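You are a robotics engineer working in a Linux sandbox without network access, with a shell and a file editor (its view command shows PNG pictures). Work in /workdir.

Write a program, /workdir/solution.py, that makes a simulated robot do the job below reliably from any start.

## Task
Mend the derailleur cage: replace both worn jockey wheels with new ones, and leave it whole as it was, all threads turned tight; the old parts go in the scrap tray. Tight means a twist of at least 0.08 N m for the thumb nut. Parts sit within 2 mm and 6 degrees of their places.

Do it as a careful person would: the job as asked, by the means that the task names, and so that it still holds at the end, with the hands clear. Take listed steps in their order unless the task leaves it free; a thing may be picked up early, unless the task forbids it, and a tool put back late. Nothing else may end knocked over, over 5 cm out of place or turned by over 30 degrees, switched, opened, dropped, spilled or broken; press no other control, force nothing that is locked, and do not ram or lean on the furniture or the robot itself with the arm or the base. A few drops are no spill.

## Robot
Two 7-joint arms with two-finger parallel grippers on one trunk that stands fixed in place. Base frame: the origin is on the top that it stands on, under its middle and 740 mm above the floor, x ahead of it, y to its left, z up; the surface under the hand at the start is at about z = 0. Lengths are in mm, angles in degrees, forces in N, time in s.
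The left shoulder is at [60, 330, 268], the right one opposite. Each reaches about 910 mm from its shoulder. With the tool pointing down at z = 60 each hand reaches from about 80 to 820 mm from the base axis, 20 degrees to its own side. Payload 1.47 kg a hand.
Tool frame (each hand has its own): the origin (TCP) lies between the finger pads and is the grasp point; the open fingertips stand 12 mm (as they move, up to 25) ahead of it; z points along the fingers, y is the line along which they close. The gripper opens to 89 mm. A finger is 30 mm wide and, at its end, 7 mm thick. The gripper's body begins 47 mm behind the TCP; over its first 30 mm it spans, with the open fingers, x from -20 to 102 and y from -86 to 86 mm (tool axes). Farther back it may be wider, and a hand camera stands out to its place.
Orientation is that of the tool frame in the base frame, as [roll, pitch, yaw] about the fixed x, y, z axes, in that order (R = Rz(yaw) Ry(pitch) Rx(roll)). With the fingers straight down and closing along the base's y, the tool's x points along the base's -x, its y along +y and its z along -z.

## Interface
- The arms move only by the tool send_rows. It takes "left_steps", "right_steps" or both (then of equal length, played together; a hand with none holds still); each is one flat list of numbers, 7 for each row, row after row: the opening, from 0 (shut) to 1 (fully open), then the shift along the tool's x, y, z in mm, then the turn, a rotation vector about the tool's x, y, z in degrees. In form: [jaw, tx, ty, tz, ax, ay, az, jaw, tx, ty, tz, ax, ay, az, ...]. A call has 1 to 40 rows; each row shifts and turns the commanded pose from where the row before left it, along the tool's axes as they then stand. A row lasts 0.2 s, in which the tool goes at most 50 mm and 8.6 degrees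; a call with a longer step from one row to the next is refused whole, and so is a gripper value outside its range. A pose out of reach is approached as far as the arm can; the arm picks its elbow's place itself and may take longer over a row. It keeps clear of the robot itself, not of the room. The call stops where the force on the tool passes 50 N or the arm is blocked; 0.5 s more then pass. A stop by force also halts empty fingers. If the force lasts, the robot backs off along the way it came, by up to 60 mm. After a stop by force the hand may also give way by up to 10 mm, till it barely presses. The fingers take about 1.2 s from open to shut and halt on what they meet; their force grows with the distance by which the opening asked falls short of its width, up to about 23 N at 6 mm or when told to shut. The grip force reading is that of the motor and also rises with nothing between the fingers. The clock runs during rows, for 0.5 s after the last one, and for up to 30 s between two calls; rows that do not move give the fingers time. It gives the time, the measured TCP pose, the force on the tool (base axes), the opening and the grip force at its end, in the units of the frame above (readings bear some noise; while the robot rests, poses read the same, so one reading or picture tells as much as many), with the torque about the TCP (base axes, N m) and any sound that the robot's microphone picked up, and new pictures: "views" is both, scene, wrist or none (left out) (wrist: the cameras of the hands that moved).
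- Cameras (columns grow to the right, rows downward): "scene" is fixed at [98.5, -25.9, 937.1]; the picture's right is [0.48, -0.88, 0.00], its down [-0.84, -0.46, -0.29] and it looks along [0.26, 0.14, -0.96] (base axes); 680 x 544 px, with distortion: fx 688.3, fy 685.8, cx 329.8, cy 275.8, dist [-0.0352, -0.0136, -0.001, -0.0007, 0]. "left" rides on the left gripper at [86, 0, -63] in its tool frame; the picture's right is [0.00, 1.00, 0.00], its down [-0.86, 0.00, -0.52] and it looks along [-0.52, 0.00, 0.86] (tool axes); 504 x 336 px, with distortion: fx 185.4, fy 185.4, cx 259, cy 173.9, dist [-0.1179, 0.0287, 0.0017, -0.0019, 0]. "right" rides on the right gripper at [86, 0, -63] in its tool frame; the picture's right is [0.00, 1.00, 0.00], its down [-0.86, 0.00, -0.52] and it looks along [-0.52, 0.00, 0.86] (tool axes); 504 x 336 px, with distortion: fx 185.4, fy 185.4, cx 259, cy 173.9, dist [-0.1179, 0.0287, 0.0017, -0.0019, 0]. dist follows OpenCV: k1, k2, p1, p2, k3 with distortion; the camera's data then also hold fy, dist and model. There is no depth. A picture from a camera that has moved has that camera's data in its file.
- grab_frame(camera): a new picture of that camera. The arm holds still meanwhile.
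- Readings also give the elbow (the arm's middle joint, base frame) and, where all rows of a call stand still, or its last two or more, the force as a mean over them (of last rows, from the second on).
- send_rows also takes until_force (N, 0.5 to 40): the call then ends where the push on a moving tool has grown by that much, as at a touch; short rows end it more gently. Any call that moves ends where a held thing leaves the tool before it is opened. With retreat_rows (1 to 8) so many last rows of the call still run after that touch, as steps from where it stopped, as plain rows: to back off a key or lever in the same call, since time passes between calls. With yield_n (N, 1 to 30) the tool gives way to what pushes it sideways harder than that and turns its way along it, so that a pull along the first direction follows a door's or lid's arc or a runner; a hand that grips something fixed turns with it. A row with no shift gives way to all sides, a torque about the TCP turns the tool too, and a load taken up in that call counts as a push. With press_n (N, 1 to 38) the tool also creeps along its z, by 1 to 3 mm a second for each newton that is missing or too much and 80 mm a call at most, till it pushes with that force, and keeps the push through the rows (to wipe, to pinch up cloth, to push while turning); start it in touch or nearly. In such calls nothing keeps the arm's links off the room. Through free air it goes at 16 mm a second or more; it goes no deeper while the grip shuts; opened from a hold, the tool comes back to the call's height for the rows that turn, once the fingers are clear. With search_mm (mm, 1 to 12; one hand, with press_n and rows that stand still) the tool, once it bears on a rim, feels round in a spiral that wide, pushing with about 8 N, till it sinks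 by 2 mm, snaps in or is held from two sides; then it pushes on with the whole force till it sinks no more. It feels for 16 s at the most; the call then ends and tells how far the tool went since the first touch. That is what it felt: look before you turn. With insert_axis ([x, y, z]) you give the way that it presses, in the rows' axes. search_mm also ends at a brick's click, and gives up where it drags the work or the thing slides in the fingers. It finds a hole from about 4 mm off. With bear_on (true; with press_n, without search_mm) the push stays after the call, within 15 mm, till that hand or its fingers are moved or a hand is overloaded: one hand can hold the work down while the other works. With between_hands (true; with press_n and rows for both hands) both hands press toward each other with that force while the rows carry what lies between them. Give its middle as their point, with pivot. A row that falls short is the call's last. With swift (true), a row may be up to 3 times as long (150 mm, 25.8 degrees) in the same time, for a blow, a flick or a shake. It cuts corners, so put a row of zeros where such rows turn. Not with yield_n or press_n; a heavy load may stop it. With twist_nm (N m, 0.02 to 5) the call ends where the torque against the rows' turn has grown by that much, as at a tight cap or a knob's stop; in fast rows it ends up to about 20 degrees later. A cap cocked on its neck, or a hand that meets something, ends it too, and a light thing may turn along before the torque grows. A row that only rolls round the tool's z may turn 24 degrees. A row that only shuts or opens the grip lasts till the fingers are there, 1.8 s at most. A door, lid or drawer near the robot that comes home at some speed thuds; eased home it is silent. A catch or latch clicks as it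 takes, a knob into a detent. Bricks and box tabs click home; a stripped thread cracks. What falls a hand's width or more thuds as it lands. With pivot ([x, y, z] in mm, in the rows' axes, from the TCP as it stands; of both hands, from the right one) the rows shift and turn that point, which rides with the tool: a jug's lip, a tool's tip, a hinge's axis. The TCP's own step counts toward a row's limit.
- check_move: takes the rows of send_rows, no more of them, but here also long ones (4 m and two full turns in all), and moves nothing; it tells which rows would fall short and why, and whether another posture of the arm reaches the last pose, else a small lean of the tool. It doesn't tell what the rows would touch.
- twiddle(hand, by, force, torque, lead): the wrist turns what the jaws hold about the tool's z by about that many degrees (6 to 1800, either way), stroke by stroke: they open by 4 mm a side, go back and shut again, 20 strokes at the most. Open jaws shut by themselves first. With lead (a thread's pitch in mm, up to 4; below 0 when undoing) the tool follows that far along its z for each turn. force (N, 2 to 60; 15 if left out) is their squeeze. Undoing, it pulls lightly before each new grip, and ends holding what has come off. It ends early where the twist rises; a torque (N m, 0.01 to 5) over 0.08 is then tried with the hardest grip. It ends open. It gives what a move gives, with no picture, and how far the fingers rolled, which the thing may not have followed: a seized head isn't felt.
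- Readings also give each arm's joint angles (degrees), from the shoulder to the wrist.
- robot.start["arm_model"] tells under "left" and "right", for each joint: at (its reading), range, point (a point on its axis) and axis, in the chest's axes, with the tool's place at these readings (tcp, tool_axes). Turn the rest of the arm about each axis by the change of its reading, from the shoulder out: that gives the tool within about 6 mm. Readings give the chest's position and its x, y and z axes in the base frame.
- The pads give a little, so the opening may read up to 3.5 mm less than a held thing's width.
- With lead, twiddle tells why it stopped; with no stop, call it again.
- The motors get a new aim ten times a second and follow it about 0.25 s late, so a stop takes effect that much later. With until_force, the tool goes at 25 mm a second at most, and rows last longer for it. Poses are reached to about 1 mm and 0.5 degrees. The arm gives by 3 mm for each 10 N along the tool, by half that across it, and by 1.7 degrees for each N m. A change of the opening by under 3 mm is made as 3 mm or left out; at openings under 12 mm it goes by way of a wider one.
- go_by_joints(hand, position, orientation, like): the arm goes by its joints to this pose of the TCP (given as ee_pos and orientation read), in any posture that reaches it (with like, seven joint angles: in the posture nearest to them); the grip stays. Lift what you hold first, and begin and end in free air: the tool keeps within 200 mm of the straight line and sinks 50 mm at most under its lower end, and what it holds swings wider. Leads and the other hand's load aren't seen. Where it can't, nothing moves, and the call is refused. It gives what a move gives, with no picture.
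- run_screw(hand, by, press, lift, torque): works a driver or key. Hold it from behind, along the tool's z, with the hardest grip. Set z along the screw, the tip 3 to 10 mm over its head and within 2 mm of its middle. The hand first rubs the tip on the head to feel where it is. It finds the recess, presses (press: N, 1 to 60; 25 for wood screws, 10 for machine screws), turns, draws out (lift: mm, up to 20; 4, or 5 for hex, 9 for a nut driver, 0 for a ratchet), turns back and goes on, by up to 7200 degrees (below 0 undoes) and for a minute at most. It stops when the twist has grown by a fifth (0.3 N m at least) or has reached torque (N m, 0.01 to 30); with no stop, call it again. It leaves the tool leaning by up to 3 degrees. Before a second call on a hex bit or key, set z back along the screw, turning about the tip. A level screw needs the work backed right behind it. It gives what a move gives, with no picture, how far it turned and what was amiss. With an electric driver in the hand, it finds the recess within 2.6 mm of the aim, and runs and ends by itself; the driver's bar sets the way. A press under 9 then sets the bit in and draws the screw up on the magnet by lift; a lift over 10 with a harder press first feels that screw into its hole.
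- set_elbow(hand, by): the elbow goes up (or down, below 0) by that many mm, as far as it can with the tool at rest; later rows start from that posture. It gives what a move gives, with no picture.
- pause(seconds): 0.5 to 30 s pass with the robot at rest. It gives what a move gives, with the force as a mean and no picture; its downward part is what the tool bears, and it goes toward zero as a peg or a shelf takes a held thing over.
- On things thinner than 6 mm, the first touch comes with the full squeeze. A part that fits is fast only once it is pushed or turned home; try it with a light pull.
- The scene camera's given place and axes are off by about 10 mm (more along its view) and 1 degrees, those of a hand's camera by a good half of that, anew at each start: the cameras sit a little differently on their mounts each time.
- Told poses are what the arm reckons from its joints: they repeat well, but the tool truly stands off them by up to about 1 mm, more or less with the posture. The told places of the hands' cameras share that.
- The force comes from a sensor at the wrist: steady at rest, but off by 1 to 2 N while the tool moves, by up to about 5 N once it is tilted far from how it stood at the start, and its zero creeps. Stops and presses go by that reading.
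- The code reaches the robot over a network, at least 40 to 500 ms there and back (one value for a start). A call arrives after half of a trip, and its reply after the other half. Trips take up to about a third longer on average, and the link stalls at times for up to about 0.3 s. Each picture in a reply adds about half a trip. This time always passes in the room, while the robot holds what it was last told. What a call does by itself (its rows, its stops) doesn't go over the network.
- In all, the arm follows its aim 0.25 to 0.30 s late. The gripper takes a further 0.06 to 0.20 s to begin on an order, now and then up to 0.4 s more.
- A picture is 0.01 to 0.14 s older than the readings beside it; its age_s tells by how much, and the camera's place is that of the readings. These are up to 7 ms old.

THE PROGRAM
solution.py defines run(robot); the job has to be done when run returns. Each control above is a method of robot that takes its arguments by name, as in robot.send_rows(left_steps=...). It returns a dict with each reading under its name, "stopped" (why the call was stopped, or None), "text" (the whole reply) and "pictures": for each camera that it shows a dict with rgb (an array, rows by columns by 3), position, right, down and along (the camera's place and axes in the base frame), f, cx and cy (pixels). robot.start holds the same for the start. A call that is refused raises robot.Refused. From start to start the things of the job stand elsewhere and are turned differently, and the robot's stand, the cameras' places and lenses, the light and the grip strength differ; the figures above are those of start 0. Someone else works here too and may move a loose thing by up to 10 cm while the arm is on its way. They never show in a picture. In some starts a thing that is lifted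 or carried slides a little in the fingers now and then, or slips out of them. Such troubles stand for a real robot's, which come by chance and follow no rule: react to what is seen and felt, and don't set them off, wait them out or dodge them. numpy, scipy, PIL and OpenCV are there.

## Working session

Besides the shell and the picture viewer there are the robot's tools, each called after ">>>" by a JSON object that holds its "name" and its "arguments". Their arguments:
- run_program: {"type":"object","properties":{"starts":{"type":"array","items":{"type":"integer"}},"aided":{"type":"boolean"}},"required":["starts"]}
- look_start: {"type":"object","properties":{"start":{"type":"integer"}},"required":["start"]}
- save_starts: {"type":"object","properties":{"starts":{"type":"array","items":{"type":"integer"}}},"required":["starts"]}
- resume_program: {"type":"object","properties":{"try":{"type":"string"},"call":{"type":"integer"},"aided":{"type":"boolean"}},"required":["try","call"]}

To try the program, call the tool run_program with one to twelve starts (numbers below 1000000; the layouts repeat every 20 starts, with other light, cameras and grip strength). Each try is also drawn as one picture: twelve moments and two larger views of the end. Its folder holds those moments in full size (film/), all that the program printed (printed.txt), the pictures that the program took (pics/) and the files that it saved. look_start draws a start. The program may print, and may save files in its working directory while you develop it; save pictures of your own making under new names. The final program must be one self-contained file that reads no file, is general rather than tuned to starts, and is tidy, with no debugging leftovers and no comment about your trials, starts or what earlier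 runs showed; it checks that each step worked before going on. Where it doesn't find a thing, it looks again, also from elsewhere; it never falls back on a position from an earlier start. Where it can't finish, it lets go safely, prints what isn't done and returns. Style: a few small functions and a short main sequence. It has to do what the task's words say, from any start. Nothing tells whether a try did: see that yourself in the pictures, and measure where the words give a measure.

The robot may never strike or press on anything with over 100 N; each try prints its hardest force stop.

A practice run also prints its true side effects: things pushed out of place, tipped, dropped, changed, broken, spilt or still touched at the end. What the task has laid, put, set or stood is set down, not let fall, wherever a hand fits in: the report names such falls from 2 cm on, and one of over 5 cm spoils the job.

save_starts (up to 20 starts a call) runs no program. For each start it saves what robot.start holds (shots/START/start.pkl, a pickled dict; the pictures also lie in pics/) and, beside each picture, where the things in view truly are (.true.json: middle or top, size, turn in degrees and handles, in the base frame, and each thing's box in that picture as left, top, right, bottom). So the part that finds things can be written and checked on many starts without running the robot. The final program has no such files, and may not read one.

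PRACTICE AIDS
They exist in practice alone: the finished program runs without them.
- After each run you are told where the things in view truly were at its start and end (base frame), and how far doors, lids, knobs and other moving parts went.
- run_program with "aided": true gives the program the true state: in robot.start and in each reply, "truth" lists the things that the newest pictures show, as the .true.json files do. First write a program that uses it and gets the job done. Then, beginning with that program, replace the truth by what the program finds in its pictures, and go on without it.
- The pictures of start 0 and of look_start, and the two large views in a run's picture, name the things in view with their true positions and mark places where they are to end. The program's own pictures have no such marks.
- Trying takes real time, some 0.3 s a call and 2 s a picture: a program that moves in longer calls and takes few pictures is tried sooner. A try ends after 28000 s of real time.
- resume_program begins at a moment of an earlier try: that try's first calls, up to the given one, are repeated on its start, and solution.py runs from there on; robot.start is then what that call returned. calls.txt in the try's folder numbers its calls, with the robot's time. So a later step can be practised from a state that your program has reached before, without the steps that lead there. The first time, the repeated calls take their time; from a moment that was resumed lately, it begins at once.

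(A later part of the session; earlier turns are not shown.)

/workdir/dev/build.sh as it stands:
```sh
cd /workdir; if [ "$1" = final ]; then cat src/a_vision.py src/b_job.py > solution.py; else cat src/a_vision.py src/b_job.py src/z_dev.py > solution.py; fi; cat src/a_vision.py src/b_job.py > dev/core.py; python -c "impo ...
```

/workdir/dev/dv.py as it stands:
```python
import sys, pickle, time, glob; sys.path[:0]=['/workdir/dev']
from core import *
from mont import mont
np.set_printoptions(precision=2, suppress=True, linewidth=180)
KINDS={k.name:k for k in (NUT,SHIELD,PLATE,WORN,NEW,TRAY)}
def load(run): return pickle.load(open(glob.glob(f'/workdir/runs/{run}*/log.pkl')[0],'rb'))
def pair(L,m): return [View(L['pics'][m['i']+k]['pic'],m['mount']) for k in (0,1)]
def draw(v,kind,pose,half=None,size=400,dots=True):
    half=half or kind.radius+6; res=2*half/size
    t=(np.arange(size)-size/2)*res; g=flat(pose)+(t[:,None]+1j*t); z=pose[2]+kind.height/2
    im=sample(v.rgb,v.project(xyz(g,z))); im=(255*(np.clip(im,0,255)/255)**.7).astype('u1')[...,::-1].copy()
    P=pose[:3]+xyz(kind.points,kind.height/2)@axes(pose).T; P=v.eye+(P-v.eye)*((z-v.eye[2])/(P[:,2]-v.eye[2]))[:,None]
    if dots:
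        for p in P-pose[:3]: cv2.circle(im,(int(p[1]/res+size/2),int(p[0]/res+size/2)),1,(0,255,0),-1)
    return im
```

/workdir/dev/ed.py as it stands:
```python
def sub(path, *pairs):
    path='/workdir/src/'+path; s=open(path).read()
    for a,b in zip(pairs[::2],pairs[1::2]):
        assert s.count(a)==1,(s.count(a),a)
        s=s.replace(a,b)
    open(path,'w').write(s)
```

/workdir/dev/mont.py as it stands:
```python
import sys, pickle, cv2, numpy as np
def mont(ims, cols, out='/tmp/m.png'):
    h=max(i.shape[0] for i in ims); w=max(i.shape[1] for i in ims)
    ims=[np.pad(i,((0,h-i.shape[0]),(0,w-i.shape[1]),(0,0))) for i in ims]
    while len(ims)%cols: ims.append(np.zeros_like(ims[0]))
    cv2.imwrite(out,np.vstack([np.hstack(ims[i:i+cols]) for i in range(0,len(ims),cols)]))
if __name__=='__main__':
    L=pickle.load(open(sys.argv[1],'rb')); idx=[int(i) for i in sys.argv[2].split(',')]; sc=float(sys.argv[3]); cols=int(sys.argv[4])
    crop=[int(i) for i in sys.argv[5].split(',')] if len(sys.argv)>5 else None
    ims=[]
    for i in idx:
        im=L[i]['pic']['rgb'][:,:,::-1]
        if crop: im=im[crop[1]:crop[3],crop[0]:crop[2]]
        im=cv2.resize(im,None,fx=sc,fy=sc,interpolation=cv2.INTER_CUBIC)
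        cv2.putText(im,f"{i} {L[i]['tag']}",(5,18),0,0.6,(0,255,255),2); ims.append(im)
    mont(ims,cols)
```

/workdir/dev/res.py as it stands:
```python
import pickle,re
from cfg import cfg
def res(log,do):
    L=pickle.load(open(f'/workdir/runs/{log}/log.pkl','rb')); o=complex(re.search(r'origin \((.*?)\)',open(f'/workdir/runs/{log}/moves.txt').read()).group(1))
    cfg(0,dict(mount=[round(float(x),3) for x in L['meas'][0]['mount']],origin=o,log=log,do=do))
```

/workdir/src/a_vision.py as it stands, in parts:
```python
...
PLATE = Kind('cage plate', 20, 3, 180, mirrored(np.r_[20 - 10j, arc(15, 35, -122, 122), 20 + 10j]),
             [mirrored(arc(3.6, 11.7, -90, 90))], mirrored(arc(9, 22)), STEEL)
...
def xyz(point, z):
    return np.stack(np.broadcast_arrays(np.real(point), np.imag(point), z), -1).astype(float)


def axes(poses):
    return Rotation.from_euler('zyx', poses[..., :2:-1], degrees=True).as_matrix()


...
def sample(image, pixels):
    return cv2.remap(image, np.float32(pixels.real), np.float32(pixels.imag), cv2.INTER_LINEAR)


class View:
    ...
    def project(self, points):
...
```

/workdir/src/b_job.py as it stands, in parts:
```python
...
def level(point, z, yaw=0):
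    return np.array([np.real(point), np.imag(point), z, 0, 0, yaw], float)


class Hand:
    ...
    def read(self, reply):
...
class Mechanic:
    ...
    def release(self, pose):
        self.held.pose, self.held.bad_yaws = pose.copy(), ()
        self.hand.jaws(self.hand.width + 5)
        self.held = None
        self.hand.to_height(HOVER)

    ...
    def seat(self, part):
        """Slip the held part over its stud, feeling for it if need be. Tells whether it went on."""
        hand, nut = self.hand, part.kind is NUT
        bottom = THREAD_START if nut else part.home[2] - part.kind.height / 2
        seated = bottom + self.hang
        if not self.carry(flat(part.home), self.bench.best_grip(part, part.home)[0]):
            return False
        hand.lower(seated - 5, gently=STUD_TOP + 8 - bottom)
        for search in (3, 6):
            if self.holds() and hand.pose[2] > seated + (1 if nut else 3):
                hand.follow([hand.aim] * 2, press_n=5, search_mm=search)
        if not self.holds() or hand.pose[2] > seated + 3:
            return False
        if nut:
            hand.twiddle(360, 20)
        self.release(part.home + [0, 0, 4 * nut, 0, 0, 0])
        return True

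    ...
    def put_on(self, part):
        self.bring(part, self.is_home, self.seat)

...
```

>>> {"name": "run_program", "arguments": {"starts": [1034,1019,1004,1036,1052,1073,1013,1017,1088,222], "aided": true}}

```text
start 1034: the program ran to its end; ended at 1284 s after 371 calls; force stops 0; side effects: none; picture: runs/047_start1034/film.png
truly, at the start (base frame, mm): new jockey wheel middle [238.0, 155.0, 15.0], turned -90.0 degrees; new jockey wheel middle [238.0, 70.0, 15.0], turned -90.0 degrees; cage plate middle [330.0, 110.0, 52.0], turned -90.0 degrees; thumb nut middle [330.0, 145.0, 59.0], turned -90.0 degrees; thumb nut middle [330.0, 75.0, 59.0], turned -90.0 degrees; worn jockey wheel middle [330.0, 145.0, 44.0], turned -90.0 degrees; worn jockey wheel middle [330.0, 75.0, 44.0], turned -90.0 degrees; scrap tray top [295.0, -118.0, 3.0], turned -90.0 degrees; leaflet middle [627.0, 54.0, 133.0], turned -88.0 degrees; scrap tray middle [295.0, -118.0, 11.0], turned -90.0 degrees; lamp lens middle [405.0, -275.0, 15.0], turned -90.0 degrees; side lens middle [310.0, -235.0, 15.0], turned -90.0 degrees
truly, at the end (base frame, mm): new jockey wheel middle [330.0, 145.0, 44.0], turned -90.0 degrees; new jockey wheel middle [330.0, 75.0, 44.0], turned -90.0 degrees; cage plate middle [330.0, 110.0, 52.0], turned -90.0 degrees; thumb nut middle [330.0, 145.0, 59.0], turned -122.0 degrees; thumb nut middle [330.0, 75.0, 59.0], turned -123.0 degrees; worn jockey wheel middle [324.0, -118.0, 7.0], turned -1.0 degrees; worn jockey wheel middle [266.0, -117.0, 7.0], turned -1.0 degrees; scrap tray top [295.0, -118.0, 3.0], turned -90.0 degrees; scrap tray middle [295.0, -118.0, 11.0], turned -90.0 degrees; side lens middle [310.0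, -235.0, 15.0], turned -90.0 degrees; lamp lens middle [405.0, -275.0, 15.0], turned -90.0 degrees; side lens middle [310.0, -285.0, 15.0], turned -90.0 degrees; circuit board middle [222.0, -282.0, 18.0], turned -90.0 degrees; leaflet middle [627.0, 54.0, 133.0], turned -88.0 degrees; mirror cup middle [222.0, -375.0, 9.0], turned -90.0 degrees; lamp shell middle [330.0, -410.0, 12.0], turned -90.0 degrees
The cage is mended.
clock 1284 cpu 83 calls 371

start 1019: the program ran to its end; ended at 1426 s after 410 calls; force stops 0; side effects: none; picture: runs/047_start1019/film.png
truly, at the start (base frame, mm): new jockey wheel middle [238.0, 155.0, 15.0], turned -90.0 degrees; new jockey wheel middle [238.0, 70.0, 15.0], turned -90.0 degrees; cage plate middle [330.0, 110.0, 52.0], turned -90.0 degrees; thumb nut middle [330.0, 145.0, 59.0], turned -90.0 degrees; thumb nut middle [330.0, 75.0, 59.0], turned -90.0 degrees; worn jockey wheel middle [330.0, 145.0, 44.0], turned -90.0 degrees; worn jockey wheel middle [330.0, 75.0, 44.0], turned -90.0 degrees; scrap tray top [295.0, -118.0, 3.0], turned -90.0 degrees; leaflet middle [628.0, 50.0, 133.0], turned -91.0 degrees; scrap tray middle [295.0, -118.0, 11.0], turned -90.0 degrees; lamp lens middle [405.0, -275.0, 15.0], turned -90.0 degrees; side lens middle [310.0, -235.0, 15.0], turned -90.0 degrees; side lens middle [310.0, -285.0, 15.0], turned -90.0 degrees
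truly, at the end (base frame, mm): new jockey wheel middle [330.0, 145.0, 44.0], turned -90.0 degrees; new jockey wheel middle [330.0, 75.0, 44.0], turned -90.0 degrees; cage plate middle [330.0, 110.0, 52.0], turned -90.0 degrees; thumb nut middle [330.0, 145.0, 59.0], turned -106.0 degrees; thumb nut middle [330.0, 75.0, 59.0], turned -105.0 degrees; worn jockey wheel middle [324.0, -118.0, 7.0], turned -10.0 degrees; worn jockey wheel middle [265.0, -117.0, 7.0], turned -1.0 degrees; scrap tray top [295.0, -118.0, 3.0], turned -90.0 degrees; scrap tray middle [295.0, -118.0, 11.0], turned -90.0 degrees; side lens middle [310.0, -235.0, 15.0], turned -90.0 degrees; lamp lens middle [405.0, -275.0, 15.0], turned -90.0 degrees; side lens middle [310.0, -285.0, 15.0], turned -90.0 degrees; circuit board middle [222.0, -282.0, 18.0], turned -90.0 degrees; leaflet middle [628.0, 50.0, 133.0], turned -91.0 degrees; mirror cup middle [222.0, -375.0, 9.0], turned -90.0 degrees; lamp shell middle [330.0, -410.0, 12.0], turned -90.0 degrees
232   pick bearing shield False hang 17.7 w 31.2
263   SPOT bearing shield True [296.9  -0.8   6.2] tilt 0 true ([296.0, -2.0, 6.0], -95.0, 0)
The cage is mended.
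clock 1426 cpu 84 calls 410

start 1004: the program ran to its end; ended at 1367 s after 380 calls; force stops 0; side effects: none; picture: runs/047_start1004/film.png
truly, at the start (base frame, mm): new jockey wheel middle [188.0, 105.0, 15.0], turned -90.0 degrees; new jockey wheel middle [188.0, 20.0, 15.0], turned -90.0 degrees; cage plate middle [280.0, 60.0, 52.0], turned -90.0 degrees; thumb nut middle [280.0, 95.0, 59.0], turned -90.0 degrees; thumb nut middle [280.0, 25.0, 59.0], turned -90.0 degrees; worn jockey wheel middle [280.0, 95.0, 44.0], turned -90.0 degrees; worn jockey wheel middle [280.0, 25.0, 44.0], turned -90.0 degrees; scrap tray top [245.0, -168.0, 3.0], turned -90.0 degrees; leaflet middle [569.0, 1.0, 133.0], turned -93.0 degrees; scrap tray middle [245.0, -168.0, 11.0], turned -90.0 degrees; side lens middle [260.0, -285.0, 15.0], turned -90.0 degrees; lamp lens middle [355.0, -325.0, 15.0], turned -90.0 degrees; side lens middle [260.0, -335.0, 15.0], turned -90.0 degrees
truly, at the end (base frame, mm): new jockey wheel middle [280.0, 95.0, 44.0], turned -89.0 degrees; new jockey wheel middle [280.0, 25.0, 44.0], turned -90.0 degrees; cage plate middle [280.0, 60.0, 52.0], turned -91.0 degrees; thumb nut middle [280.0, 95.0, 59.0], turned -106.0 degrees; thumb nut middle [280.0, 25.0, 59.0], turned -82.0 degrees; worn jockey wheel middle [275.0, -168.0, 7.0], turned 0.0 degrees; worn jockey wheel middle [215.0, -168.0, 7.0], turned 0.0 degrees; scrap tray top [245.0, -168.0, 3.0], turned -90.0 degrees; scrap tray middle [245.0, -168.0, 11.0], turned -90.0 degrees; side lens middle [260.0, -285.0, 15.0], turned -90.0 degrees; lamp lens middle [355.0, -325.0, 15.0], turned -90.0 degrees; side lens middle [260.0, -335.0, 15.0],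 turned -90.0 degrees; circuit board middle [172.0, -332.0, 18.0], turned -90.0 degrees; leaflet middle [569.0, 1.0, 133.0], turned -93.0 degrees; mirror cup middle [172.0, -425.0, 9.0], turned -90.0 degrees; lamp shell middle [280.0, -460.0, 12.0], turned -90.0 degrees
The cage is mended.
clock 1367 cpu 79 calls 380

start 1036: the program ran to its end; ended at 1289 s after 376 calls; force stops 0; side effects: none; picture: runs/047_start1036/film.png
truly, at the start (base frame, mm): new jockey wheel middle [238.0, 155.0, 15.0], turned -90.0 degrees; new jockey wheel middle [238.0, 70.0, 15.0], turned -90.0 degrees; cage plate middle [330.0, 110.0, 52.0], turned -90.0 degrees; thumb nut middle [330.0, 145.0, 59.0], turned -90.0 degrees; thumb nut middle [330.0, 75.0, 59.0], turned -90.0 degrees; worn jockey wheel middle [330.0, 145.0, 44.0], turned -90.0 degrees; worn jockey wheel middle [330.0, 75.0, 44.0], turned -90.0 degrees; scrap tray top [295.0, -118.0, 3.0], turned -90.0 degrees; leaflet middle [616.0, 45.0, 133.0], turned -89.0 degrees; scrap tray middle [295.0, -118.0, 11.0], turned -90.0 degrees; side lens middle [310.0, -235.0, 15.0], turned -90.0 degrees; lamp lens middle [405.0, -275.0, 15.0], turned -90.0 degrees; side lens middle [310.0, -285.0, 15.0], turned -90.0 degrees; sixteen-tooth cog middle [168.0, 510.0, 21.0], turned -90.0 degrees; circuit board middle [222.0, -282.0, 18.0], turned -90.0 degrees; seventeen-tooth cog middle [235.0, 612.0, 21.0], turned -90.0 degrees
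truly, at the end (base frame, mm): new jockey wheel middle [330.0, 145.0, 44.0], turned -90.0 degrees; new jockey wheel middle [330.0, 75.0, 44.0], turned -90.0 degrees; cage plate middle [330.0, 110.0, 52.0], turned -90.0 degrees; thumb nut middle [330.0, 145.0, 59.0], turned 167.0 degrees; thumb nut middle [330.0, 75.0, 59.0], turned 167.0 degrees; worn jockey wheel middle [325.0, -118.0, 7.0], turned 0.0 degrees; worn jockey wheel middle [267.0, -117.0, 7.0], turned 1.0 degrees; scrap tray top [295.0, -118.0, 3.0], turned -90.0 degrees; scrap tray middle [295.0, -118.0, 11.0], turned -90.0 degrees; side lens middle [310.0, -235.0, 15.0], turned -90.0 degrees; lamp lens middle [405.0, -275.0, 15.0], turned -90.0 degrees; side lens middle [310.0, -285.0, 15.0], turned -90.0 degrees; circuit board middle [222.0, -282.0, 18.0], turned -90.0 degrees; leaflet middle [616.0, 45.0, 133.0], turned -89.0 degrees; mirror cup middle [222.0, -375.0, 9.0], turned -90.0 degrees; lamp shell middle [330.0, -410.0, 12.0], turned -90.0 degrees
The cage is mended.
clock 1289 cpu 82 calls 376

start 1052: the program ran to its end; ended at 1270 s after 373 calls; force stops 0; side effects: none; picture: runs/047_start1052/film.png
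truly, at the start (base frame, mm): new jockey wheel middle [238.0, 155.0, 15.0], turned -90.0 degrees; new jockey wheel middle [238.0, 70.0, 15.0], turned -90.0 degrees; cage plate middle [330.0, 110.0, 52.0], turned -90.0 degrees; thumb nut middle [330.0, 145.0, 59.0], turned -90.0 degrees; thumb nut middle [330.0, 75.0, 59.0], turned -90.0 degrees; worn jockey wheel middle [330.0, 145.0, 44.0], turned -90.0 degrees; worn jockey wheel middle [330.0, 75.0, 44.0], turned -90.0 degrees; scrap tray top [295.0, -118.0, 3.0], turned -90.0 degrees; leaflet middle [621.0, 33.0, 133.0], turned -92.0 degrees; scrap tray middle [295.0, -118.0, 11.0], turned -90.0 degrees; lamp lens middle [405.0, -275.0, 15.0], turned -90.0 degrees; side lens middle [310.0, -235.0, 15.0], turned -90.0 degrees; leaflet middle [589.0, -410.0, 133.0], turned -90.0 degrees; side lens middle [310.0, -285.0, 15.0], turned -90.0 degrees
truly, at the end (base frame, mm): new jockey wheel middle [330.0, 145.0, 44.0], turned -90.0 degrees; new jockey wheel middle [330.0, 75.0, 44.0], turned -90.0 degrees; cage plate middle [330.0, 110.0, 52.0], turned -90.0 degrees; thumb nut middle [330.0, 145.0, 59.0], turned -121.0 degrees; thumb nut middle [330.0, 75.0, 59.0], turned -122.0 degrees; worn jockey wheel middle [325.0, -117.0, 7.0], turned 1.0 degrees; worn jockey wheel middle [265.0, -117.0, 7.0], turned 0.0 degrees; scrap tray top [295.0, -117.0, 3.0], turned -90.0 degrees; scrap tray middle [295.0, -117.0, 11.0], turned -90.0 degrees; side lens middle [310.0, -235.0, 15.0], turned -90.0 degrees; lamp lens middle [405.0, -275.0, 15.0], turned -90.0 degrees; side lens middle [310.0, -285.0, 15.0], turned -90.0 degrees; circuit board middle [222.0, -282.0, 18.0], turned -90.0 degrees; leaflet middle [621.0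, 33.0, 133.0], turned -92.0 degrees; mirror cup middle [222.0, -375.0, 9.0], turned -90.0 degrees; lamp shell middle [330.0, -410.0, 12.0], turned -90.0 degrees
The cage is mended.
clock 1270 cpu 82 calls 373

start 1073: the program ran to its end; ended at 1273 s after 374 calls; force stops 0; side effects: none; picture: runs/047_start1073/film.png
truly, at the start (base frame, mm): new jockey wheel middle [238.0, 155.0, 15.0], turned -90.0 degrees; new jockey wheel middle [238.0, 70.0, 15.0], turned -90.0 degrees; cage plate middle [330.0, 110.0, 52.0], turned -90.0 degrees; thumb nut middle [330.0, 145.0, 59.0], turned -90.0 degrees; thumb nut middle [330.0, 75.0, 59.0], turned -90.0 degrees; worn jockey wheel middle [330.0, 145.0, 44.0], turned -90.0 degrees; worn jockey wheel middle [330.0, 75.0, 44.0], turned -90.0 degrees; scrap tray top [295.0, -118.0, 3.0], turned -90.0 degrees; leaflet middle [626.0, 51.0, 133.0], turned -92.0 degrees; leaflet middle [399.0, 700.0, 133.0], turned -90.0 degrees; scrap tray middle [295.0, -118.0, 11.0], turned -90.0 degrees; lamp lens middle [405.0, -275.0, 15.0], turned -90.0 degrees; seventeen-tooth cog middle [235.0, 612.0, 21.0], turned -90.0 degrees; lockring middle [242.0, 700.0, 14.0], turned -90.0 degrees; side lens middle [310.0, -235.0, 15.0], turned -90.0 degrees; nineteen-tooth cog middle [235.0, 790.0, 21.0], turned -90.0 degrees
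truly, at the end (base frame, mm): new jockey wheel middle [330.0, 145.0, 44.0], turned -91.0 degrees; new jockey wheel middle [330.0, 75.0, 44.0], turned -90.0 degrees; cage plate middle [330.0, 110.0, 52.0], turned -90.0 degrees; thumb nut middle [330.0, 145.0, 59.0], turned -83.0 degrees; thumb nut middle [330.0, 75.0, 59.0], turned -81.0 degrees; worn jockey wheel middle [326.0, -117.0, 7.0], turned -1.0 degrees; worn jockey wheel middle [266.0, -117.0, 7.0], turned 0.0 degrees; scrap tray top [295.0, -117.0, 3.0], turned -90.0 degrees; scrap tray middle [295.0, -117.0, 11.0], turned -90.0 degrees; side lens middle [310.0, -235.0, 15.0], turned -90.0 degrees; lamp lens middle [405.0, -275.0, 15.0], turned -90.0 degrees; side lens middle [310.0, -285.0, 15.0], turned -90.0 degrees; circuit board middle [222.0, -282.0, 18.0], turned -90.0 degrees; leaflet middle [626.0, 51.0, 133.0], turned -92.0 degrees; mirror cup middle [222.0, -375.0, 9.0], turned -90.0 degrees; fourteen-tooth cog middle [62.0, 803.0, 21.0], turned -90.0 degrees
The cage is mended.
clock 1272 cpu 84 calls 374

start 1013: the program ran to its end; ended at 1412 s after 420 calls; force stops 1, the hardest at 61 N; side effects: none; picture: runs/047_start1013/film.png
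truly, at the start (base frame, mm): new jockey wheel middle [238.0, 155.0, 15.0], turned -90.0 degrees; new jockey wheel middle [238.0, 70.0, 15.0], turned -90.0 degrees; cage plate middle [330.0, 110.0, 52.0], turned -90.0 degrees; thumb nut middle [330.0, 145.0, 59.0], turned -90.0 degrees; thumb nut middle [330.0, 75.0, 59.0], turned -90.0 degrees; worn jockey wheel middle [330.0, 145.0, 44.0], turned -90.0 degrees; worn jockey wheel middle [330.0, 75.0, 44.0], turned -90.0 degrees; scrap tray top [295.0, -118.0, 3.0], turned -90.0 degrees; scrap tray middle [295.0, -118.0, 11.0], turned -90.0 degrees; leaflet middle [626.0, 51.0, 133.0], turned -92.0 degrees; side lens middle [310.0, -235.0, 15.0], turned -90.0 degrees; lamp lens middle [405.0, -275.0, 15.0], turned -90.0 degrees; side lens middle [310.0, -285.0, 15.0], turned -90.0 degrees; sixteen-tooth cog middle [168.0, 510.0, 21.0], turned -90.0 degrees; circuit board middle [222.0, -282.0, 18.0], turned -90.0 degrees
truly, at the end (base frame, mm): new jockey wheel middle [330.0, 145.0, 44.0], turned -97.0 degrees; new jockey wheel middle [330.0, 75.0, 44.0], turned -80.0 degrees; cage plate middle [330.0, 110.0, 52.0], turned -90.0 degrees; thumb nut middle [330.0, 145.0, 59.0], turned -106.0 degrees; thumb nut middle [330.0, 75.0, 59.0], turned -105.0 degrees; worn jockey wheel middle [325.0, -117.0, 7.0], turned 0.0 degrees; worn jockey wheel middle [265.0, -117.0, 7.0], turned 9.0 degrees; scrap tray top [295.0, -118.0, 3.0], turned -90.0 degrees; scrap tray middle [295.0, -118.0, 11.0], turned -90.0 degrees; side lens middle [310.0, -235.0, 15.0], turned -90.0 degrees; lamp lens middle [405.0, -275.0, 15.0], turned -90.0 degrees; side lens middle [310.0, -285.0, 15.0], turned -90.0 degrees; circuit board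 middle [222.0, -282.0, 18.0], turned -90.0 degrees; leaflet middle [626.0, 51.0, 133.0], turned -92.0 degrees; mirror cup middle [222.0, -375.0, 9.0], turned -90.0 degrees; lamp shell middle [330.0, -410.0, 12.0], turned -90.0 degrees
283   LOST REAL at [12. -8. 96.] w 0.0
The cage is mended.
clock 1412 cpu 106 calls 420

start 1017: the program ran to its end; ended at 1302 s after 374 calls; force stops 0; side effects: none; picture: runs/047_start1017/film.png
truly, at the start (base frame, mm): new jockey wheel middle [238.0, 155.0, 15.0], turned -90.0 degrees; new jockey wheel middle [238.0, 70.0, 15.0], turned -90.0 degrees; cage plate middle [330.0, 110.0, 52.0], turned -90.0 degrees; thumb nut middle [330.0, 145.0, 59.0], turned -90.0 degrees; thumb nut middle [330.0, 75.0, 59.0], turned -90.0 degrees; worn jockey wheel middle [330.0, 145.0, 44.0], turned -90.0 degrees; worn jockey wheel middle [330.0, 75.0, 44.0], turned -90.0 degrees; scrap tray top [295.0, -118.0, 3.0], turned -90.0 degrees; leaflet middle [622.0, 95.0, 133.0], turned -89.0 degrees; lamp lens middle [405.0, -275.0, 15.0], turned -90.0 degrees; scrap tray middle [295.0, -118.0, 11.0], turned -90.0 degrees; side lens middle [310.0, -235.0, 15.0], turned -90.0 degrees; leaflet middle [589.0, -410.0, 133.0], turned -90.0 degrees; side lens middle [310.0, -285.0, 15.0], turned -90.0 degrees; sixteen-tooth cog middle [168.0, 510.0, 21.0], turned -90.0 degrees; leaflet middle [398.0, 700.0, 133.0], turned -90.0 degrees
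truly, at the end (base frame, mm): new jockey wheel middle [330.0, 145.0, 44.0], turned -90.0 degrees; new jockey wheel middle [330.0, 75.0, 44.0], turned -90.0 degrees; cage plate middle [330.0, 110.0, 52.0], turned -90.0 degrees; thumb nut middle [330.0, 145.0, 59.0], turned 167.0 degrees; thumb nut middle [330.0, 75.0, 59.0], turned 166.0 degrees; worn jockey wheel middle [324.0, -117.0, 7.0], turned 0.0 degrees; worn jockey wheel middle [266.0, -118.0, 7.0], turned 0.0 degrees; scrap tray top [295.0, -118.0, 3.0], turned -90.0 degrees; scrap tray middle [295.0, -118.0, 11.0], turned -90.0 degrees; side lens middle [310.0, -235.0, 15.0], turned -90.0 degrees; lamp lens middle [405.0, -275.0, 15.0], turned -90.0 degrees; side lens middle [310.0, -285.0, 15.0], turned -90.0 degrees; circuit board middle [222.0, -282.0, 18.0], turned -90.0 degrees; leaflet middle [622.0, 95.0, 133.0], turned -89.0 degrees; mirror cup middle [222.0, -375.0, 9.0], turned -90.0 degrees; lamp shell middle [330.0, -410.0, 12.0], turned -90.0 degrees
The cage is mended.
clock 1302 cpu 80 calls 374

start 1088: the program ran to its end; ended at 1362 s after 406 calls; force stops 0; side effects: none; picture: runs/047_start1088/film.png
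truly, at the start (base frame, mm): new jockey wheel middle [238.0, 155.0, 15.0], turned -90.0 degrees; new jockey wheel middle [238.0, 69.0, 15.0], turned -95.0 degrees; cage plate middle [330.0, 110.0, 52.0], turned -90.0 degrees; thumb nut middle [330.0, 145.0, 59.0], turned -90.0 degrees; thumb nut middle [330.0, 75.0, 59.0], turned -90.0 degrees; worn jockey wheel middle [330.0, 145.0, 44.0], turned -90.0 degrees; worn jockey wheel middle [330.0, 75.0, 44.0], turned -90.0 degrees; scrap tray top [295.0, -118.0, 3.0], turned -90.0 degrees; leaflet middle [615.0, 44.0, 133.0], turned -90.0 degrees; scrap tray middle [295.0, -118.0, 11.0], turned -90.0 degrees; side lens middle [310.0, -235.0, 15.0], turned -90.0 degrees; lamp lens middle [405.0, -275.0, 15.0], turned -90.0 degrees; side lens middle [310.0, -285.0, 15.0], turned -90.0 degrees; circuit board middle [222.0, -282.0, 18.0], turned -90.0 degrees
truly, at the end (base frame, mm): new jockey wheel middle [330.0, 145.0, 44.0], turned -90.0 degrees; new jockey wheel middle [330.0, 75.0, 44.0], turned -96.0 degrees; cage plate middle [330.0, 110.0, 52.0], turned -90.0 degrees; thumb nut middle [330.0, 145.0, 59.0], turned -177.0 degrees; thumb nut middle [330.0, 75.0, 59.0], turned -14.0 degrees; worn jockey wheel middle [326.0, -116.0, 7.0], turned 0.0 degrees; worn jockey wheel middle [266.0, -116.0, 7.0], turned 0.0 degrees; scrap tray top [295.0, -117.0, 3.0], turned -90.0 degrees; scrap tray middle [295.0, -117.0, 11.0], turned -90.0 degrees; side lens middle [310.0, -235.0, 15.0], turned -90.0 degrees; lamp lens middle [405.0, -275.0, 15.0], turned -90.0 degrees; side lens middle [310.0, -285.0, 15.0], turned -90.0 degrees; circuit board middle [222.0, -282.0, 18.0], turned -90.0 degrees; leaflet middle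 [615.0, 44.0, 133.0], turned -90.0 degrees; mirror cup middle [222.0, -375.0, 9.0], turned -90.0 degrees; lamp shell middle [330.0, -410.0, 12.0], turned -90.0 degrees
230   pick bearing shield False hang 18.6 w 31.3
261   SPOT bearing shield True [295.9 -11.2   5.7] tilt 0 true ([297.0, -12.0, 6.0], -91.0, 0)
The cage is mended.
clock 1362 cpu 86 calls 406

start 222: the program ran to its end; ended at 1264 s after 373 calls; force stops 0; side effects: none; picture: runs/047_start222/film.png
truly, at the start (base frame, mm): new jockey wheel middle [238.0, 205.0, 15.0], turned -90.0 degrees; new jockey wheel middle [238.0, 120.0, 15.0], turned -90.0 degrees; cage plate middle [330.0, 160.0, 52.0], turned -90.0 degrees; thumb nut middle [330.0, 195.0, 59.0], turned -90.0 degrees; thumb nut middle [330.0, 125.0, 59.0], turned -90.0 degrees; worn jockey wheel middle [330.0, 195.0, 44.0], turned -90.0 degrees; worn jockey wheel middle [330.0, 125.0, 44.0], turned -90.0 degrees; scrap tray top [295.0, -68.0, 3.0], turned -90.0 degrees; leaflet middle [625.0, 140.0, 133.0], turned -92.0 degrees; scrap tray middle [295.0, -68.0, 11.0], turned -90.0 degrees; lamp lens middle [405.0, -225.0, 15.0], turned -90.0 degrees; side lens middle [310.0, -185.0, 15.0], turned -90.0 degrees; leaflet middle [399.0, 750.0, 133.0], turned -90.0 degrees; side lens middle [310.0, -235.0, 15.0], turned -90.0 degrees; seventeen-tooth cog middle [235.0, 662.0, 21.0], turned -90.0 degrees; leaflet middle [589.0, -360.0, 133.0], turned -90.0 degrees
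truly, at the end (base frame, mm): new jockey wheel middle [330.0, 195.0, 44.0], turned -90.0 degrees; new jockey wheel middle [330.0, 125.0, 44.0], turned -90.0 degrees; cage plate middle [330.0, 160.0, 52.0], turned -90.0 degrees; thumb nut middle [330.0, 195.0, 59.0], turned -96.0 degrees; thumb nut middle [330.0, 125.0, 59.0], turned -97.0 degrees; worn jockey wheel middle [324.0, -66.0, 7.0], turned -1.0 degrees; worn jockey wheel middle [265.0, -67.0, 7.0], turned -2.0 degrees; scrap tray top [295.0, -67.0, 3.0], turned -90.0 degrees; scrap tray middle [295.0, -67.0, 11.0], turned -90.0 degrees; side lens middle [310.0, -185.0, 15.0], turned -90.0 degrees; lamp lens middle [405.0, -225.0, 15.0], turned -90.0 degrees; side lens middle [310.0, -235.0, 15.0], turned -90.0 degrees; circuit board middle [222.0, -232.0, 18.0], turned -90.0 degrees; leaflet middle [625.0, 140.0, 133.0], turned -92.0 degrees; mirror cup middle [222.0, -325.0, 9.0], turned -90.0 degrees; lamp shell middle [330.0, -360.0, 12.0], turned -90.0 degrees
The cage is mended.
clock 1264 cpu 83 calls 373
```

```bash
cd /workdir; awk '/^    27[0-9] /{p=1} /^    33[0-9] /{p=0} p' runs/047_start1013/moves.txt | cut -c1-215 | sed 's/the force on the tool changed by as much.*/touch/'; grep -h "torque" runs/047_start10{04,88}/moves.txt | cut -c95-330
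```

```text
    270 send  [440.7  20.8 105.5] yaw -90.4 F [ 0.2 -0.2 -0.3] w 28.8 J3 -14.6 t 834.7 
    271 send {'until_force': 5} [440.7  20.6  42.6] yaw -90.3 F [ 0.3 -0.2 -0.2] w 28.8 J3 -12.4 t 838.0 
    272 send {'until_force': 3} [440.6  20.5  33.9] yaw -90.3 F [ 0.2  0.  -0.2] w 28.8 J3 -12.0 t 839.8 
    273 send  [440.6  20.5  33.9] yaw -90.3 F [0.3 0.  0.1] w 19.9 J3 -12.0 t 841.4 
    274 send {'until_force': 20} [440.4  20.2  59.1] yaw -90.3 F [ 0.4  0.  -0.9] w 19.9 J3 -12.5 t 843.2 
  pick cage plate True hang 21.7 w 19.9
    275 send  [440.4  20.1  58.9] yaw -90.3 F [ 0.3  0.  -1. ] w 19.9 J3 -12.4 t 844.0 
    276 send  [329.5 109.9  96.7] yaw -90.3 F [ 0.5 -0.2 -0.5] w 19.9 J3 -7.5 t 846.7 
    277 send {'until_force': 5} [329.8 110.3  85.4] yaw -90.3 F [ 0.1 -0.5 -0.6] w 19.9 J3 -7.3 t 847.9 
    278 send {'until_force': 3} [330.  110.5  77.8] yaw -90.3 F [ 0.5 -0.6  0. ] w 19.9 J3 -9.5 t 850.0 ["stopped in row 8 (right hand): touch
    279 send {'search_mm': 3} [330.  110.1  76.3] yaw -89.3 F [ 0.6 -1.1  5.1] w 19.9 J3 -7.3 t 867.2 ['the right tool went since the first touch: [0.1, -0.3, -0.3]']
    280 send {'search_mm': 6} [330.  109.8  75.9] yaw -87.6 F [4.8 9.2 1.2] w 20.7 J3 -5.0 t 884.0 ['the right tool went since the first touch: [0.0, -0.3, -0.4]']
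  seat cage plate False
    281 send  [329.8 109.4  92.7] yaw -86.5 F [ 5.7 10.8 -3.9] w 20.4 J3 -4.8 t 885.1 
    282 send  [344.1  99.3  95. ] yaw -84.1 F [ 3.3 -3.1 -0.5] w 0.0 J3 -3.4 t 886.5 ['stops so far: 1, the hardest at 61 N', 'stopped in row 5 (right hand): the force on the tool passed its limit at 61 N (the readi
    283 send  [341.6 102.4  95.8] yaw -83.7 F [ 0.4  0.1 -0.5] w 0.0 J3 -3.2 t 887.7 ['stops so far: 1, the hardest at 61 N']
  LOST REAL at [12. -8. 96.] w 0.0
  lay [438.3  19.2  13.5] False
    284 send  [398.8  63.  100.7] yaw 0.6 F [ 0.7 -0.5 -0.4] w 88.8 J3 7.8 t 890.5 ['stops so far: 1, the hardest at 61 N']
    286 send  [398.6 135.7 100.3] yaw 0.4 F [ 0.4  0.  -0.4] w 88.8 J3 6.6 t 891.9 ['stops so far: 1, the hardest at 61 N']
  measure cage plate guess [342.6  98.6  13.7] -> 0.44 [357.9 114.1   9.    0.    0.  133. ] true ([355.0, 124.0, 44.0], -41.0, 21)
    288 send  [289.2 135.4 101.1] yaw -180.0 F [ 0.1 -0.2 -0.8] w 88.8 J3 -21.0 t 900.9 ['stops so far: 1, the hardest at 61 N']
    290 send  [289.2  64.   99.1] yaw -179.9 F [ 0.6 -0.1 -0.2] w 88.8 J3 -22.8 t 902.9 ['stops so far: 1, the hardest at 61 N']
  measure cage plate guess [342.6  98.6  13.7] -> 0.42 [356.9 108.3   6.3   0.    0.  138.9] true ([355.0, 124.0, 44.0], -41.0, 21)
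    292 send  [370.6  39.3 239.7] yaw 0.1 F [-0.1 -0.1 -0.4] w 88.8 J3 -14.7 t 911.9 ['stops so far: 1, the hardest at 61 N']
    294 send  [371.9 158.  240.2] yaw -0.1 F [ 0.5 -0.3 -0.3] w 88.8 J3 -17.7 t 914.1 ['stops so far: 1, the hardest at 61 N']
  WIDE cage plate guess [342.6  98.6  35. ] -> 1.03 [353.7 123.   44.1  12.8  17.5 137.8] true ([355.0, 124.0, 44.0], -41.0, 21)
    296 send  [409.6  87.6 100.2] yaw 0.0 F [ 0.2  0.  -0.4] w 88.8 J3 -18.8 t 930.3 ['stops so far: 1, the hardest at 61 N']
    298 send  [410.1 160.4  98.8] yaw -0.1 F [ 0.4 -0.3 -0.1] w 88.8 J3 -15.6 t 931.5 ['stops so far: 1, the hardest at 61 N']
  measure cage plate guess [353.7 123.   44.1] -> 0.97 [353.3 123.1  43.4  14.   14.7 137.2] true ([355.0, 124.0, 44.0], -41.0, 21)
    300 send  [354.9 123.3 105.4] yaw -43.0 F [0.8 0.1 0. ] w 28.8 J3 -24.7 t 935.4 ['stops so far: 1, the hardest at 61 N']
    301 send {'until_force': 5} [354.7 123.6  73.3] yaw -42.9 F [-0.3 -0.1 -0.5] w 28.8 J3 -22.9 t 937.5 ['stops so far: 1, the hardest at 61 N']
    302 send {'until_force': 3} [355.5 123.9  68.1] yaw -42.9 F [ 1.  -0.1  0.7] w 28.8 J3 -24.3 t 939.5 ['stops so far: 1, the hardest at 61 N', "stopped in row 7 (right hand): the force on the tool changed by as m
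    303 send  [355.1 123.2  68.1] yaw -43.0 F [2.4 0.2 0.3] w 29.1 J3 -24.4 t 940.4 ['stops so far: 1, the hardest at 61 N']
    304 send  [355.6 122.2  68.8] yaw -42.8 F [ 1.8 -4.   2.3] w 20.4 J3 -24.4 t 942.4 ['stops so far: 1, the hardest at 61 N']
    305 send {'until_force': 20} [354.8 123.5  93.6] yaw -42.8 F [ 0.6  0.  -0.7] w 19.9 J3 -24.8 t 945.0 ['stops so far: 1, the hardest at 61 N']
  pick cage plate True hang 25.2 w 19.9
    306 send  [354.6 123.5  96.7] yaw -42.8 F [ 0.5  0.1 -0.8] w 19.9 J3 -24.9 t 945.8 ['stops so far: 1, the hardest at 61 N']
    307 send  [439.1  20.2  57.2] yaw -90.0 F [-0.3  0.1 -0.6] w 19.9 J3 -34.0 t 948.0 ['stops so far: 1, the hardest at 61 N']
    308 send {'until_force': 5} [440.5  21.1  48.1] yaw -89.9 F [ 0.5 -0.5  3. ] w 19.9 J3 -33.2 t 949.2 ['stops so far: 1, the hardest at 61 N']
    309 send {'until_force': 3} [439.9  20.8  42.6] yaw -89.8 F [ 0.5 -0.2 -0.5] w 19.9 J3 -32.6 t 951.1 ['stops so far: 1, the hardest at 61 N', "stopped in row 7 (right hand): the force on the tool changed by as m
    310 send  [440.   20.8  42.7] yaw -89.8 F [ 0.6 -0.1 -0.1] w 24.9 J3 -32.6 t 952.7 ['stops so far: 1, the hardest at 61 N']
    311 send  [439.5  20.   99.9] yaw -89.8 F [ 0.  -0.1 -0.4] w 24.9 J3 -35.5 t 953.7 ['stops so far: 1, the hardest at 61 N']
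  lay [438.3  19.2  13.5] True
    312 send  [440.1  20.2 150.7] yaw -89.8 F [ 0.8 -0.4 -0.2] w 24.9 J3 -36.9 t 954.9 ['stops so far: 1, the hardest at 61 N']
    313 go_b  [380.2  80.4 170.1] yaw 0.0 F [ 0.4  0.  -0.5] w 24.9 J3 1.7 t 957.0 ['stops so far: 1, the hardest at 61 N']
    314 send  [494.3 -16.5  99.2] yaw 0.3 F [ 0.3  0.1 -0.2] w 88.8 J3 -2.4 t 958.6 ['stops so far: 1, the hardest at 61 N']
    316 send  [494.4  56.3 100.3] yaw 0.0 F [ 0.4 -0.1 -0.5] w 88.8 J3 -0.2 t 959.8 ['stops so far: 1, the hardest at 61 N']
  measure cage plate guess [438.3  19.2  13.5] -> 1.15 [438.6  22.3  13.2  -0.   -0.   90.3] true ([440.0, 23.0, 14.0], -90.0, 0)
    318 send  [440.2  22.1 104.6] yaw -89.7 F [ 0.5  0.  -0.4] w 28.3 J3 -17.3 t 965.0 ['stops so far: 1, the hardest at 61 N']
    319 send {'until_force': 5} [440.1  23.3  42.3] yaw -89.6 F [ 0.1 -0.3  0. ] w 28.3 J3 -14.7 t 968.2 ['stops so far: 1, the hardest at 61 N']
    320 send {'until_force': 3} [439.6  23.3  32.8] yaw -89.6 F [ 0.8  0.1 -0.4] w 28.3 J3 -14.2 t 970.1 ['stops so far: 1, the hardest at 61 N']
    321 send  [439.6  23.3  32.9] yaw -89.6 F [ 0.8  0.1 -0.2] w 19.9 J3 -14.2 t 971.9 ['stops so far: 1, the hardest at 61 N']
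    322 send {'until_force': 20} [439.7  22.5  58.8] yaw -89.6 F [ 0.3 -0.1 -0.5] w 19.9 J3 -14.8 t 973.7 ['stops so far: 1, the hardest at 61 N']
  pick cage plate True hang 21.1 w 19.9
    323 send  [439.7  22.6  58.5] yaw -89.6 F [ 0.2  0.  -0.5] w 19.9 J3 -14.8 t 974.5 ['stops so far: 1, the hardest at 61 N']
    324 send  [330.7 111.   98.1] yaw -90.3 F [ 0.7  0.  -0.5] w 19.9 J3 -12.7 t 976.9 ['stops so far: 1, the hardest at 61 N']
    325 send {'until_force': 5} [330.3 110.1  84.4] yaw -90.3 F [ 0.4  0.  -0.3] w 19.9 J3 -12.3 t 978.1 ['stops so far: 1, the hardest at 61 N']
    326 send {'until_force': 3} [330.6 110.3  80.3] yaw -90.3 F [ 0.4  0.2 -0.5] w 19.9 J3 -12.1 t 979.6 ['stops so far: 1, the hardest at 61 N', "stopped in row 5 (right hand): the force on the tool changed by as m
    327 send {'search_mm': 3} [329.8 109.6  71.7] yaw -89.9 F [0.6 0.6 0.2] w 19.9 J3 -10.6 t 992.4 ['the right tool went since the first touch: [-0.6, -0.9, 0.0]', 'stops so far: 1, the hardest at 61 N', 'stopped i
    328 send  [329.8 109.6  71.7] yaw -89.9 F [ 0.4 -0.2 -0.4] w 24.9 J3 -10.6 t 993.8 ['stops so far: 1, the hardest at 61 N']
    329 send  [328.9 108.9  99.5] yaw -89.8 F [ 0.2  0.  -0.9] w 24.9 J3 -10.7 t 994.6 ['stops so far: 1, the hardest at 61 N']
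  seat cage plate True
129.2 ['fingers rolled: 670.0', 'strokes: 6', 'stopped: the twist at the wrist rose to the torque asked for']
1328.2 ['fingers rolled: 670.0', 'strokes: 6', 'stopped: the twist at the wrist rose to the torque asked for']
1126.9 ['fingers rolled: 668.0', 'strokes: 6', 'stopped: the twist at the wrist rose to the torque asked for']
1323.3 ['fingers rolled: 668.0', 'strokes: 6', 'stopped: the twist at the wrist rose to the torque asked for']
```

```bash
cd /workdir; python - <<'E'
import glob,re,numpy as np
rows=[]
for f in sorted(glob.glob('runs/0[1-4]*/moves.txt')):
    if int(f[5:8])<16: continue
    L=open(f).read().split('\n')
    m=[l for l in L if l.startswith('mount')]
    for i,l in enumerate(L):
        if l.startswith('  seat cage plate'):
            j=i
            while not L[j].startswith('  pick cage'): j-=1
            hang=float(re.search(r'hang ([\d.]+)',L[j]).group(1)); seq=[]
            if any('LOST' in x for x in L[j:i]): continue
            for x in L[j:i]:
                g=re.search(r"\{'(until_force': 3|search_mm': \d)\} \[\s*([-\d.]+)\s+([-\d.]+)\s+([-\d.]+)\s*\] yaw ([-\d.]+)",x)
                if g: seq.append((g.group(1)[0],float(g.group(2)),float(g.group(3)),float(g.group(4))-hang,float(g.group(5))))
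            pl=[x for x in L[:j] if 'measure cage plate' in x][-1]
            tr=re.search(r'true \(\[([-\d.]+), ([-\d.]+)',pl); pk=[x for x in L[j-4:j] if "'until_force': 20" in x]
            pkxy=re.search(r"\} \[\s*([-\d.]+)\s+([-\d.]+)",pk[0]).groups() if pk else None
            rows.append((f[5:-10],l.split()[-1],seq))
print(len(rows),sum(len(r[2])==1 for r in rows),'direct')
for n,ok,seq in rows:
    if len(seq)!=1: print(n,ok,' | '.join('%s %.1f %.1f z%.1f y%.1f'%s for s in seq))
print('direct yaws',sorted(round(r[2][0][4],1) for r in rows if len(r[2])==1))
E
```

```text
37 24 direct
022_start18 True u 330.6 110.1 z60.0 y-90.3 | s 330.4 109.0 z51.6 y-90.0
023_start26 True u 330.4 110.7 z59.2 y-89.9 | s 330.3 110.3 z50.2 y-90.0
023_start35 True u 330.3 109.8 z59.0 y-89.5 | s 330.0 109.9 z50.7 y-90.1
023_start42 True u 329.3 160.9 z59.8 y-89.2 | s 329.3 160.0 z50.9 y-89.8
026_start210 True u 330.0 110.4 z60.1 y-90.3 | s 329.4 109.6 z51.2 y-89.8
026_start217 True u 330.1 110.8 z59.7 y-90.1 | s 329.8 110.3 z50.6 y-90.1
047_start1004 True u 280.2 60.4 z58.5 y-89.8 | s 279.7 60.8 z49.7 y-91.5
047_start1013 False u 330.0 110.5 z56.1 y-90.3 | s 330.0 110.1 z54.6 y-89.3 | s 330.0 109.8 z54.2 y-87.6
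047_start1013 True u 330.6 110.3 z59.2 y-90.3 | s 329.8 109.6 z50.6 y-89.9
047_start1019 True u 330.1 110.6 z60.2 y-90.1 | s 329.9 109.7 z51.6 y-90.3
047_start1036 True u 330.2 111.2 z58.7 y-90.0 | s 330.1 110.0 z49.6 y-90.0
047_start1073 True u 330.9 111.0 z59.5 y-89.9 | s 330.7 109.7 z50.5 y-89.9
047_start222 True u 330.2 160.3 z60.4 y-89.6 | s 329.8 159.9 z51.3 y-89.9
direct yaws [-90.4, -90.3, -90.3, -90.2, -90.1, -90.1, -90.1, -90.0, -90.0, -90.0, -90.0, -90.0, -90.0, -90.0, -90.0, -89.9, -89.9, -89.9, -89.8, -89.8, -89.8, -89.8, -89.8, -89.8]
```

```bash
cd /workdir/dev; python - <<'E'
import ed
ed.sub('b_job.py',"""        seated = bottom + self.hang
""","""        seated, slack = bottom + self.hang, 6 if part.kind is PLATE else 3
""","seated + (1 if nut else 3):","seated + (1 if nut else slack):","hand.pose[2] > seated + 3:","hand.pose[2] > seated + slack:")
from res import res
res('047_start1013','job.nuts[0].pose=level(375-9j,9); job.nuts[1].pose=level(272+202j,9); job.worn[0].pose=level(265-118j,7); job.worn[1].pose=level(325-118j,7); job.new[0].pose=job.new[0].home.copy(); job.new[1].pose=job.new[1].home.copy(); job.held=job.plate; job.hang=21.7; job.hand.opening=0; job.release(job.plate.home); job.put_on(job.plate)')
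E
sed -n 276,281p ../runs/047_start1013/calls.txt
```

```text
276 846.7 s send_rows
277 847.9 s send_rows
278 850.0 s send_rows
279 867.2 s send_rows
280 884.0 s send_rows
281 885.1 s send_rows
```

>>> {"name": "resume_program", "arguments": {"try": "047_start1013", "call": 278, "aided": true}}

```text
start 1013: the program ran to its end; ended at 862 s after 7 calls; force stops 0; side effects: none; picture: runs/048_start1013/film.png
truly, at the start (base frame, mm): new jockey wheel middle [238.0, 155.0, 15.0], turned -90.0 degrees; new jockey wheel middle [238.0, 70.0, 15.0], turned -90.0 degrees; cage plate middle [330.0, 110.0, 52.0], turned -90.0 degrees; thumb nut middle [330.0, 145.0, 59.0], turned -90.0 degrees; thumb nut middle [330.0, 75.0, 59.0], turned -90.0 degrees; worn jockey wheel middle [330.0, 145.0, 44.0], turned -90.0 degrees; worn jockey wheel middle [330.0, 75.0, 44.0], turned -90.0 degrees; scrap tray top [295.0, -118.0, 3.0], turned -90.0 degrees; scrap tray middle [295.0, -118.0, 11.0], turned -90.0 degrees; leaflet middle [626.0, 51.0, 133.0], turned -92.0 degrees; side lens middle [310.0, -235.0, 15.0], turned -90.0 degrees; lamp lens middle [405.0, -275.0, 15.0], turned -90.0 degrees; side lens middle [310.0, -285.0, 15.0], turned -90.0 degrees; sixteen-tooth cog middle [168.0, 510.0, 21.0], turned -90.0 degrees; circuit board middle [222.0, -282.0, 18.0], turned -90.0 degrees
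truly, at the end (base frame, mm): new jockey wheel middle [330.0, 145.0, 44.0], turned -90.0 degrees; new jockey wheel middle [330.0, 75.0, 44.0], turned -82.0 degrees; cage plate middle [330.0, 110.0, 52.0], turned -90.0 degrees; thumb nut middle [272.0, 203.0, 9.0], turned -113.0 degrees; thumb nut middle [374.0, -11.0, 9.0], turned -104.0 degrees; worn jockey wheel middle [325.0, -117.0, 7.0], turned 0.0 degrees; worn jockey wheel middle [265.0, -117.0, 7.0], turned 9.0 degrees; scrap tray top [295.0, -118.0, 3.0], turned -90.0 degrees; leaflet middle [626.0, 51.0, 133.0], turned -92.0 degrees; scrap tray middle [295.0, -118.0, 11.0], turned -90.0 degrees; side lens middle [310.0, -235.0, 15.0], turned -90.0 degrees; lockring middle [242.0, 700.0, 14.0], turned -90.0 degrees; seventeen-tooth cog middle [235.0, 612.0, 21.0], turned -90.0 degrees
clock 862 cpu 3 calls 7
```

```bash
cd /workdir; cut -c1-170 $(ls -d runs/048*)/moves.txt | head -50
```

```text
    1 send  [329.9 110.2  77.8] yaw -90.3 F [ 0.6 -0.6  0.2] w 24.9 J3 -9.5 t 852.1 
    2 send  [329.5 110.4 100.6] yaw -90.2 F [ 0.7  0.1 -0.3] w 24.9 J3 -9.5 t 853.7 
BRING cage plate g
    3 send  [383.2  73.5 100.3] yaw 0.3 F [ 0.  -0.2 -0.5] w 88.8 J3 1.3 t 856.7 
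    5 send  [383.4 146.3 100. ] yaw 0.1 F [ 0.2 -0.7 -0.2] w 88.8 J3 3.1 t 857.9 
  measure cage plate guess [328.5 109.4  52.5] -> 1.07 [328.5 109.8  52.1  -0.   -0.   89.9] true ([330.0, 110.0, 52.0], -90.0, 0)
    7 send  [383. 146. 200.] yaw 0.2 F [ 0.5 -0.1 -0.7] w 88.8 J3 4.7 t 861.6 
offset [array([0., 0., 0.])]
```

```bash
cd /workdir/dev; cat > t25.py <<'E'
from dv import *
import collections
S=collections.defaultdict(list)
for run in sorted(glob.glob('/workdir/runs/047_*')):
    L=pickle.load(open(run+'/log.pkl','rb'))
    for m in L['meas']:
        t=m['true']
        if m['reach']>20 or not t or np.linalg.norm(m['guess'][:2]-t['centre'][:2])>14: continue
        if m['pose'] is None: print('MISS',run[-9:],m['kind'],m['fit'],t['centre'],t['tilt']); continue
        k=KINDS[m['kind']]; p=m['pose']; cols=[]; sh=[]
        for view in pair(L,m):
            r,g,b=sample(view.rgb,view.project(p[:3]+xyz(k.face,0)@axes(p).T)[None])[0].clip(1).T; T=np.c_[r,g/r,b/r]
            cols.append(np.median(T,0)); sh.append(((T>k.tint[0])&(T<k.tint[1])).all(1).mean())
        S[k.name].append((m['fit'],max(sh),*cols[int(np.argmax(sh))],np.linalg.norm(p[:2]-t['centre'][:2]),int(run.split('start')[1])))
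for k,v in S.items():
    v=np.array(v); print(k,len(v),KINDS[k].tint,'\n  min',v[:,:6].min(0),'worst fit',v[v[:,0].argmin(),6],'worst share',v[np.argsort(v[:,1])[:4]][:,[1,6]].ravel(),'\n  max',v[:,:6].max(0))
E
python t25.py
```

```text
thumb nut 100 [(70, 0.58, 0), (300, 0.9, 0.29)] 
  min [  0.76   0.62 118.64   0.64   0.14   0.69] worst fit 1073.0 worst share [  0.62 222.     0.72 222.     0.75 222.     0.78 222.  ] 
  max [  1.08   1.   255.16   0.88   0.26   2.47]
cage plate 42 [(80, 0.82, 0.7), (300, 1.12, 1.15)] 
  min [  0.97   0.88 126.64   0.87   0.77   0.78] worst fit 1013.0 worst share [   0.88 1034.      0.88 1036.      0.88 1036.      0.88 1034.  ] 
  max [  1.16   0.93 254.5    1.05   1.06   2.25]
bearing shield 82 [(80, 0.82, 0.7), (300, 1.12, 1.15)] 
  min [  0.73   1.   116.92   0.87   0.76   0.56] worst fit 1036.0 worst share [   1. 1004.    1. 1004.    1. 1004.    1. 1004.] 
  max [  1.13   1.   254.96   1.05   1.06   2.36]
worn wheel 60 [(35, 0.72, 0.55), (245, 1.05, 0.97)] 
  min [ 0.81  0.93 72.13  0.8   0.62  0.47] worst fit 1019.0 worst share [   0.93 1036.      0.93 1036.      0.97  222.      1.   1004.  ] 
  max [  0.94   1.   189.3    0.99   0.89   2.29]
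scrap tray 60 [(50, 0.1, 0.1), (300, 0.68, 0.62)] 
  min [ 0.97  1.   80.52  0.38  0.31  0.38] worst fit 1036.0 worst share [   1. 1004.    1. 1004.    1. 1004.    1. 1004.] 
  max [  1.05   1.   190.98   0.46   0.44   2.25]
new wheel 40 [(80, 0.3, 0), (300, 0.95, 0.45)] 
  min [  0.91   0.9  140.63   0.42   0.1    0.75] worst fit 222.0 worst share [   0.9  1013.      0.9  1036.      0.9  1036.      0.93 1013.  ] 
  max [  1.04   1.   251.94   0.75   0.23   2.14]
```

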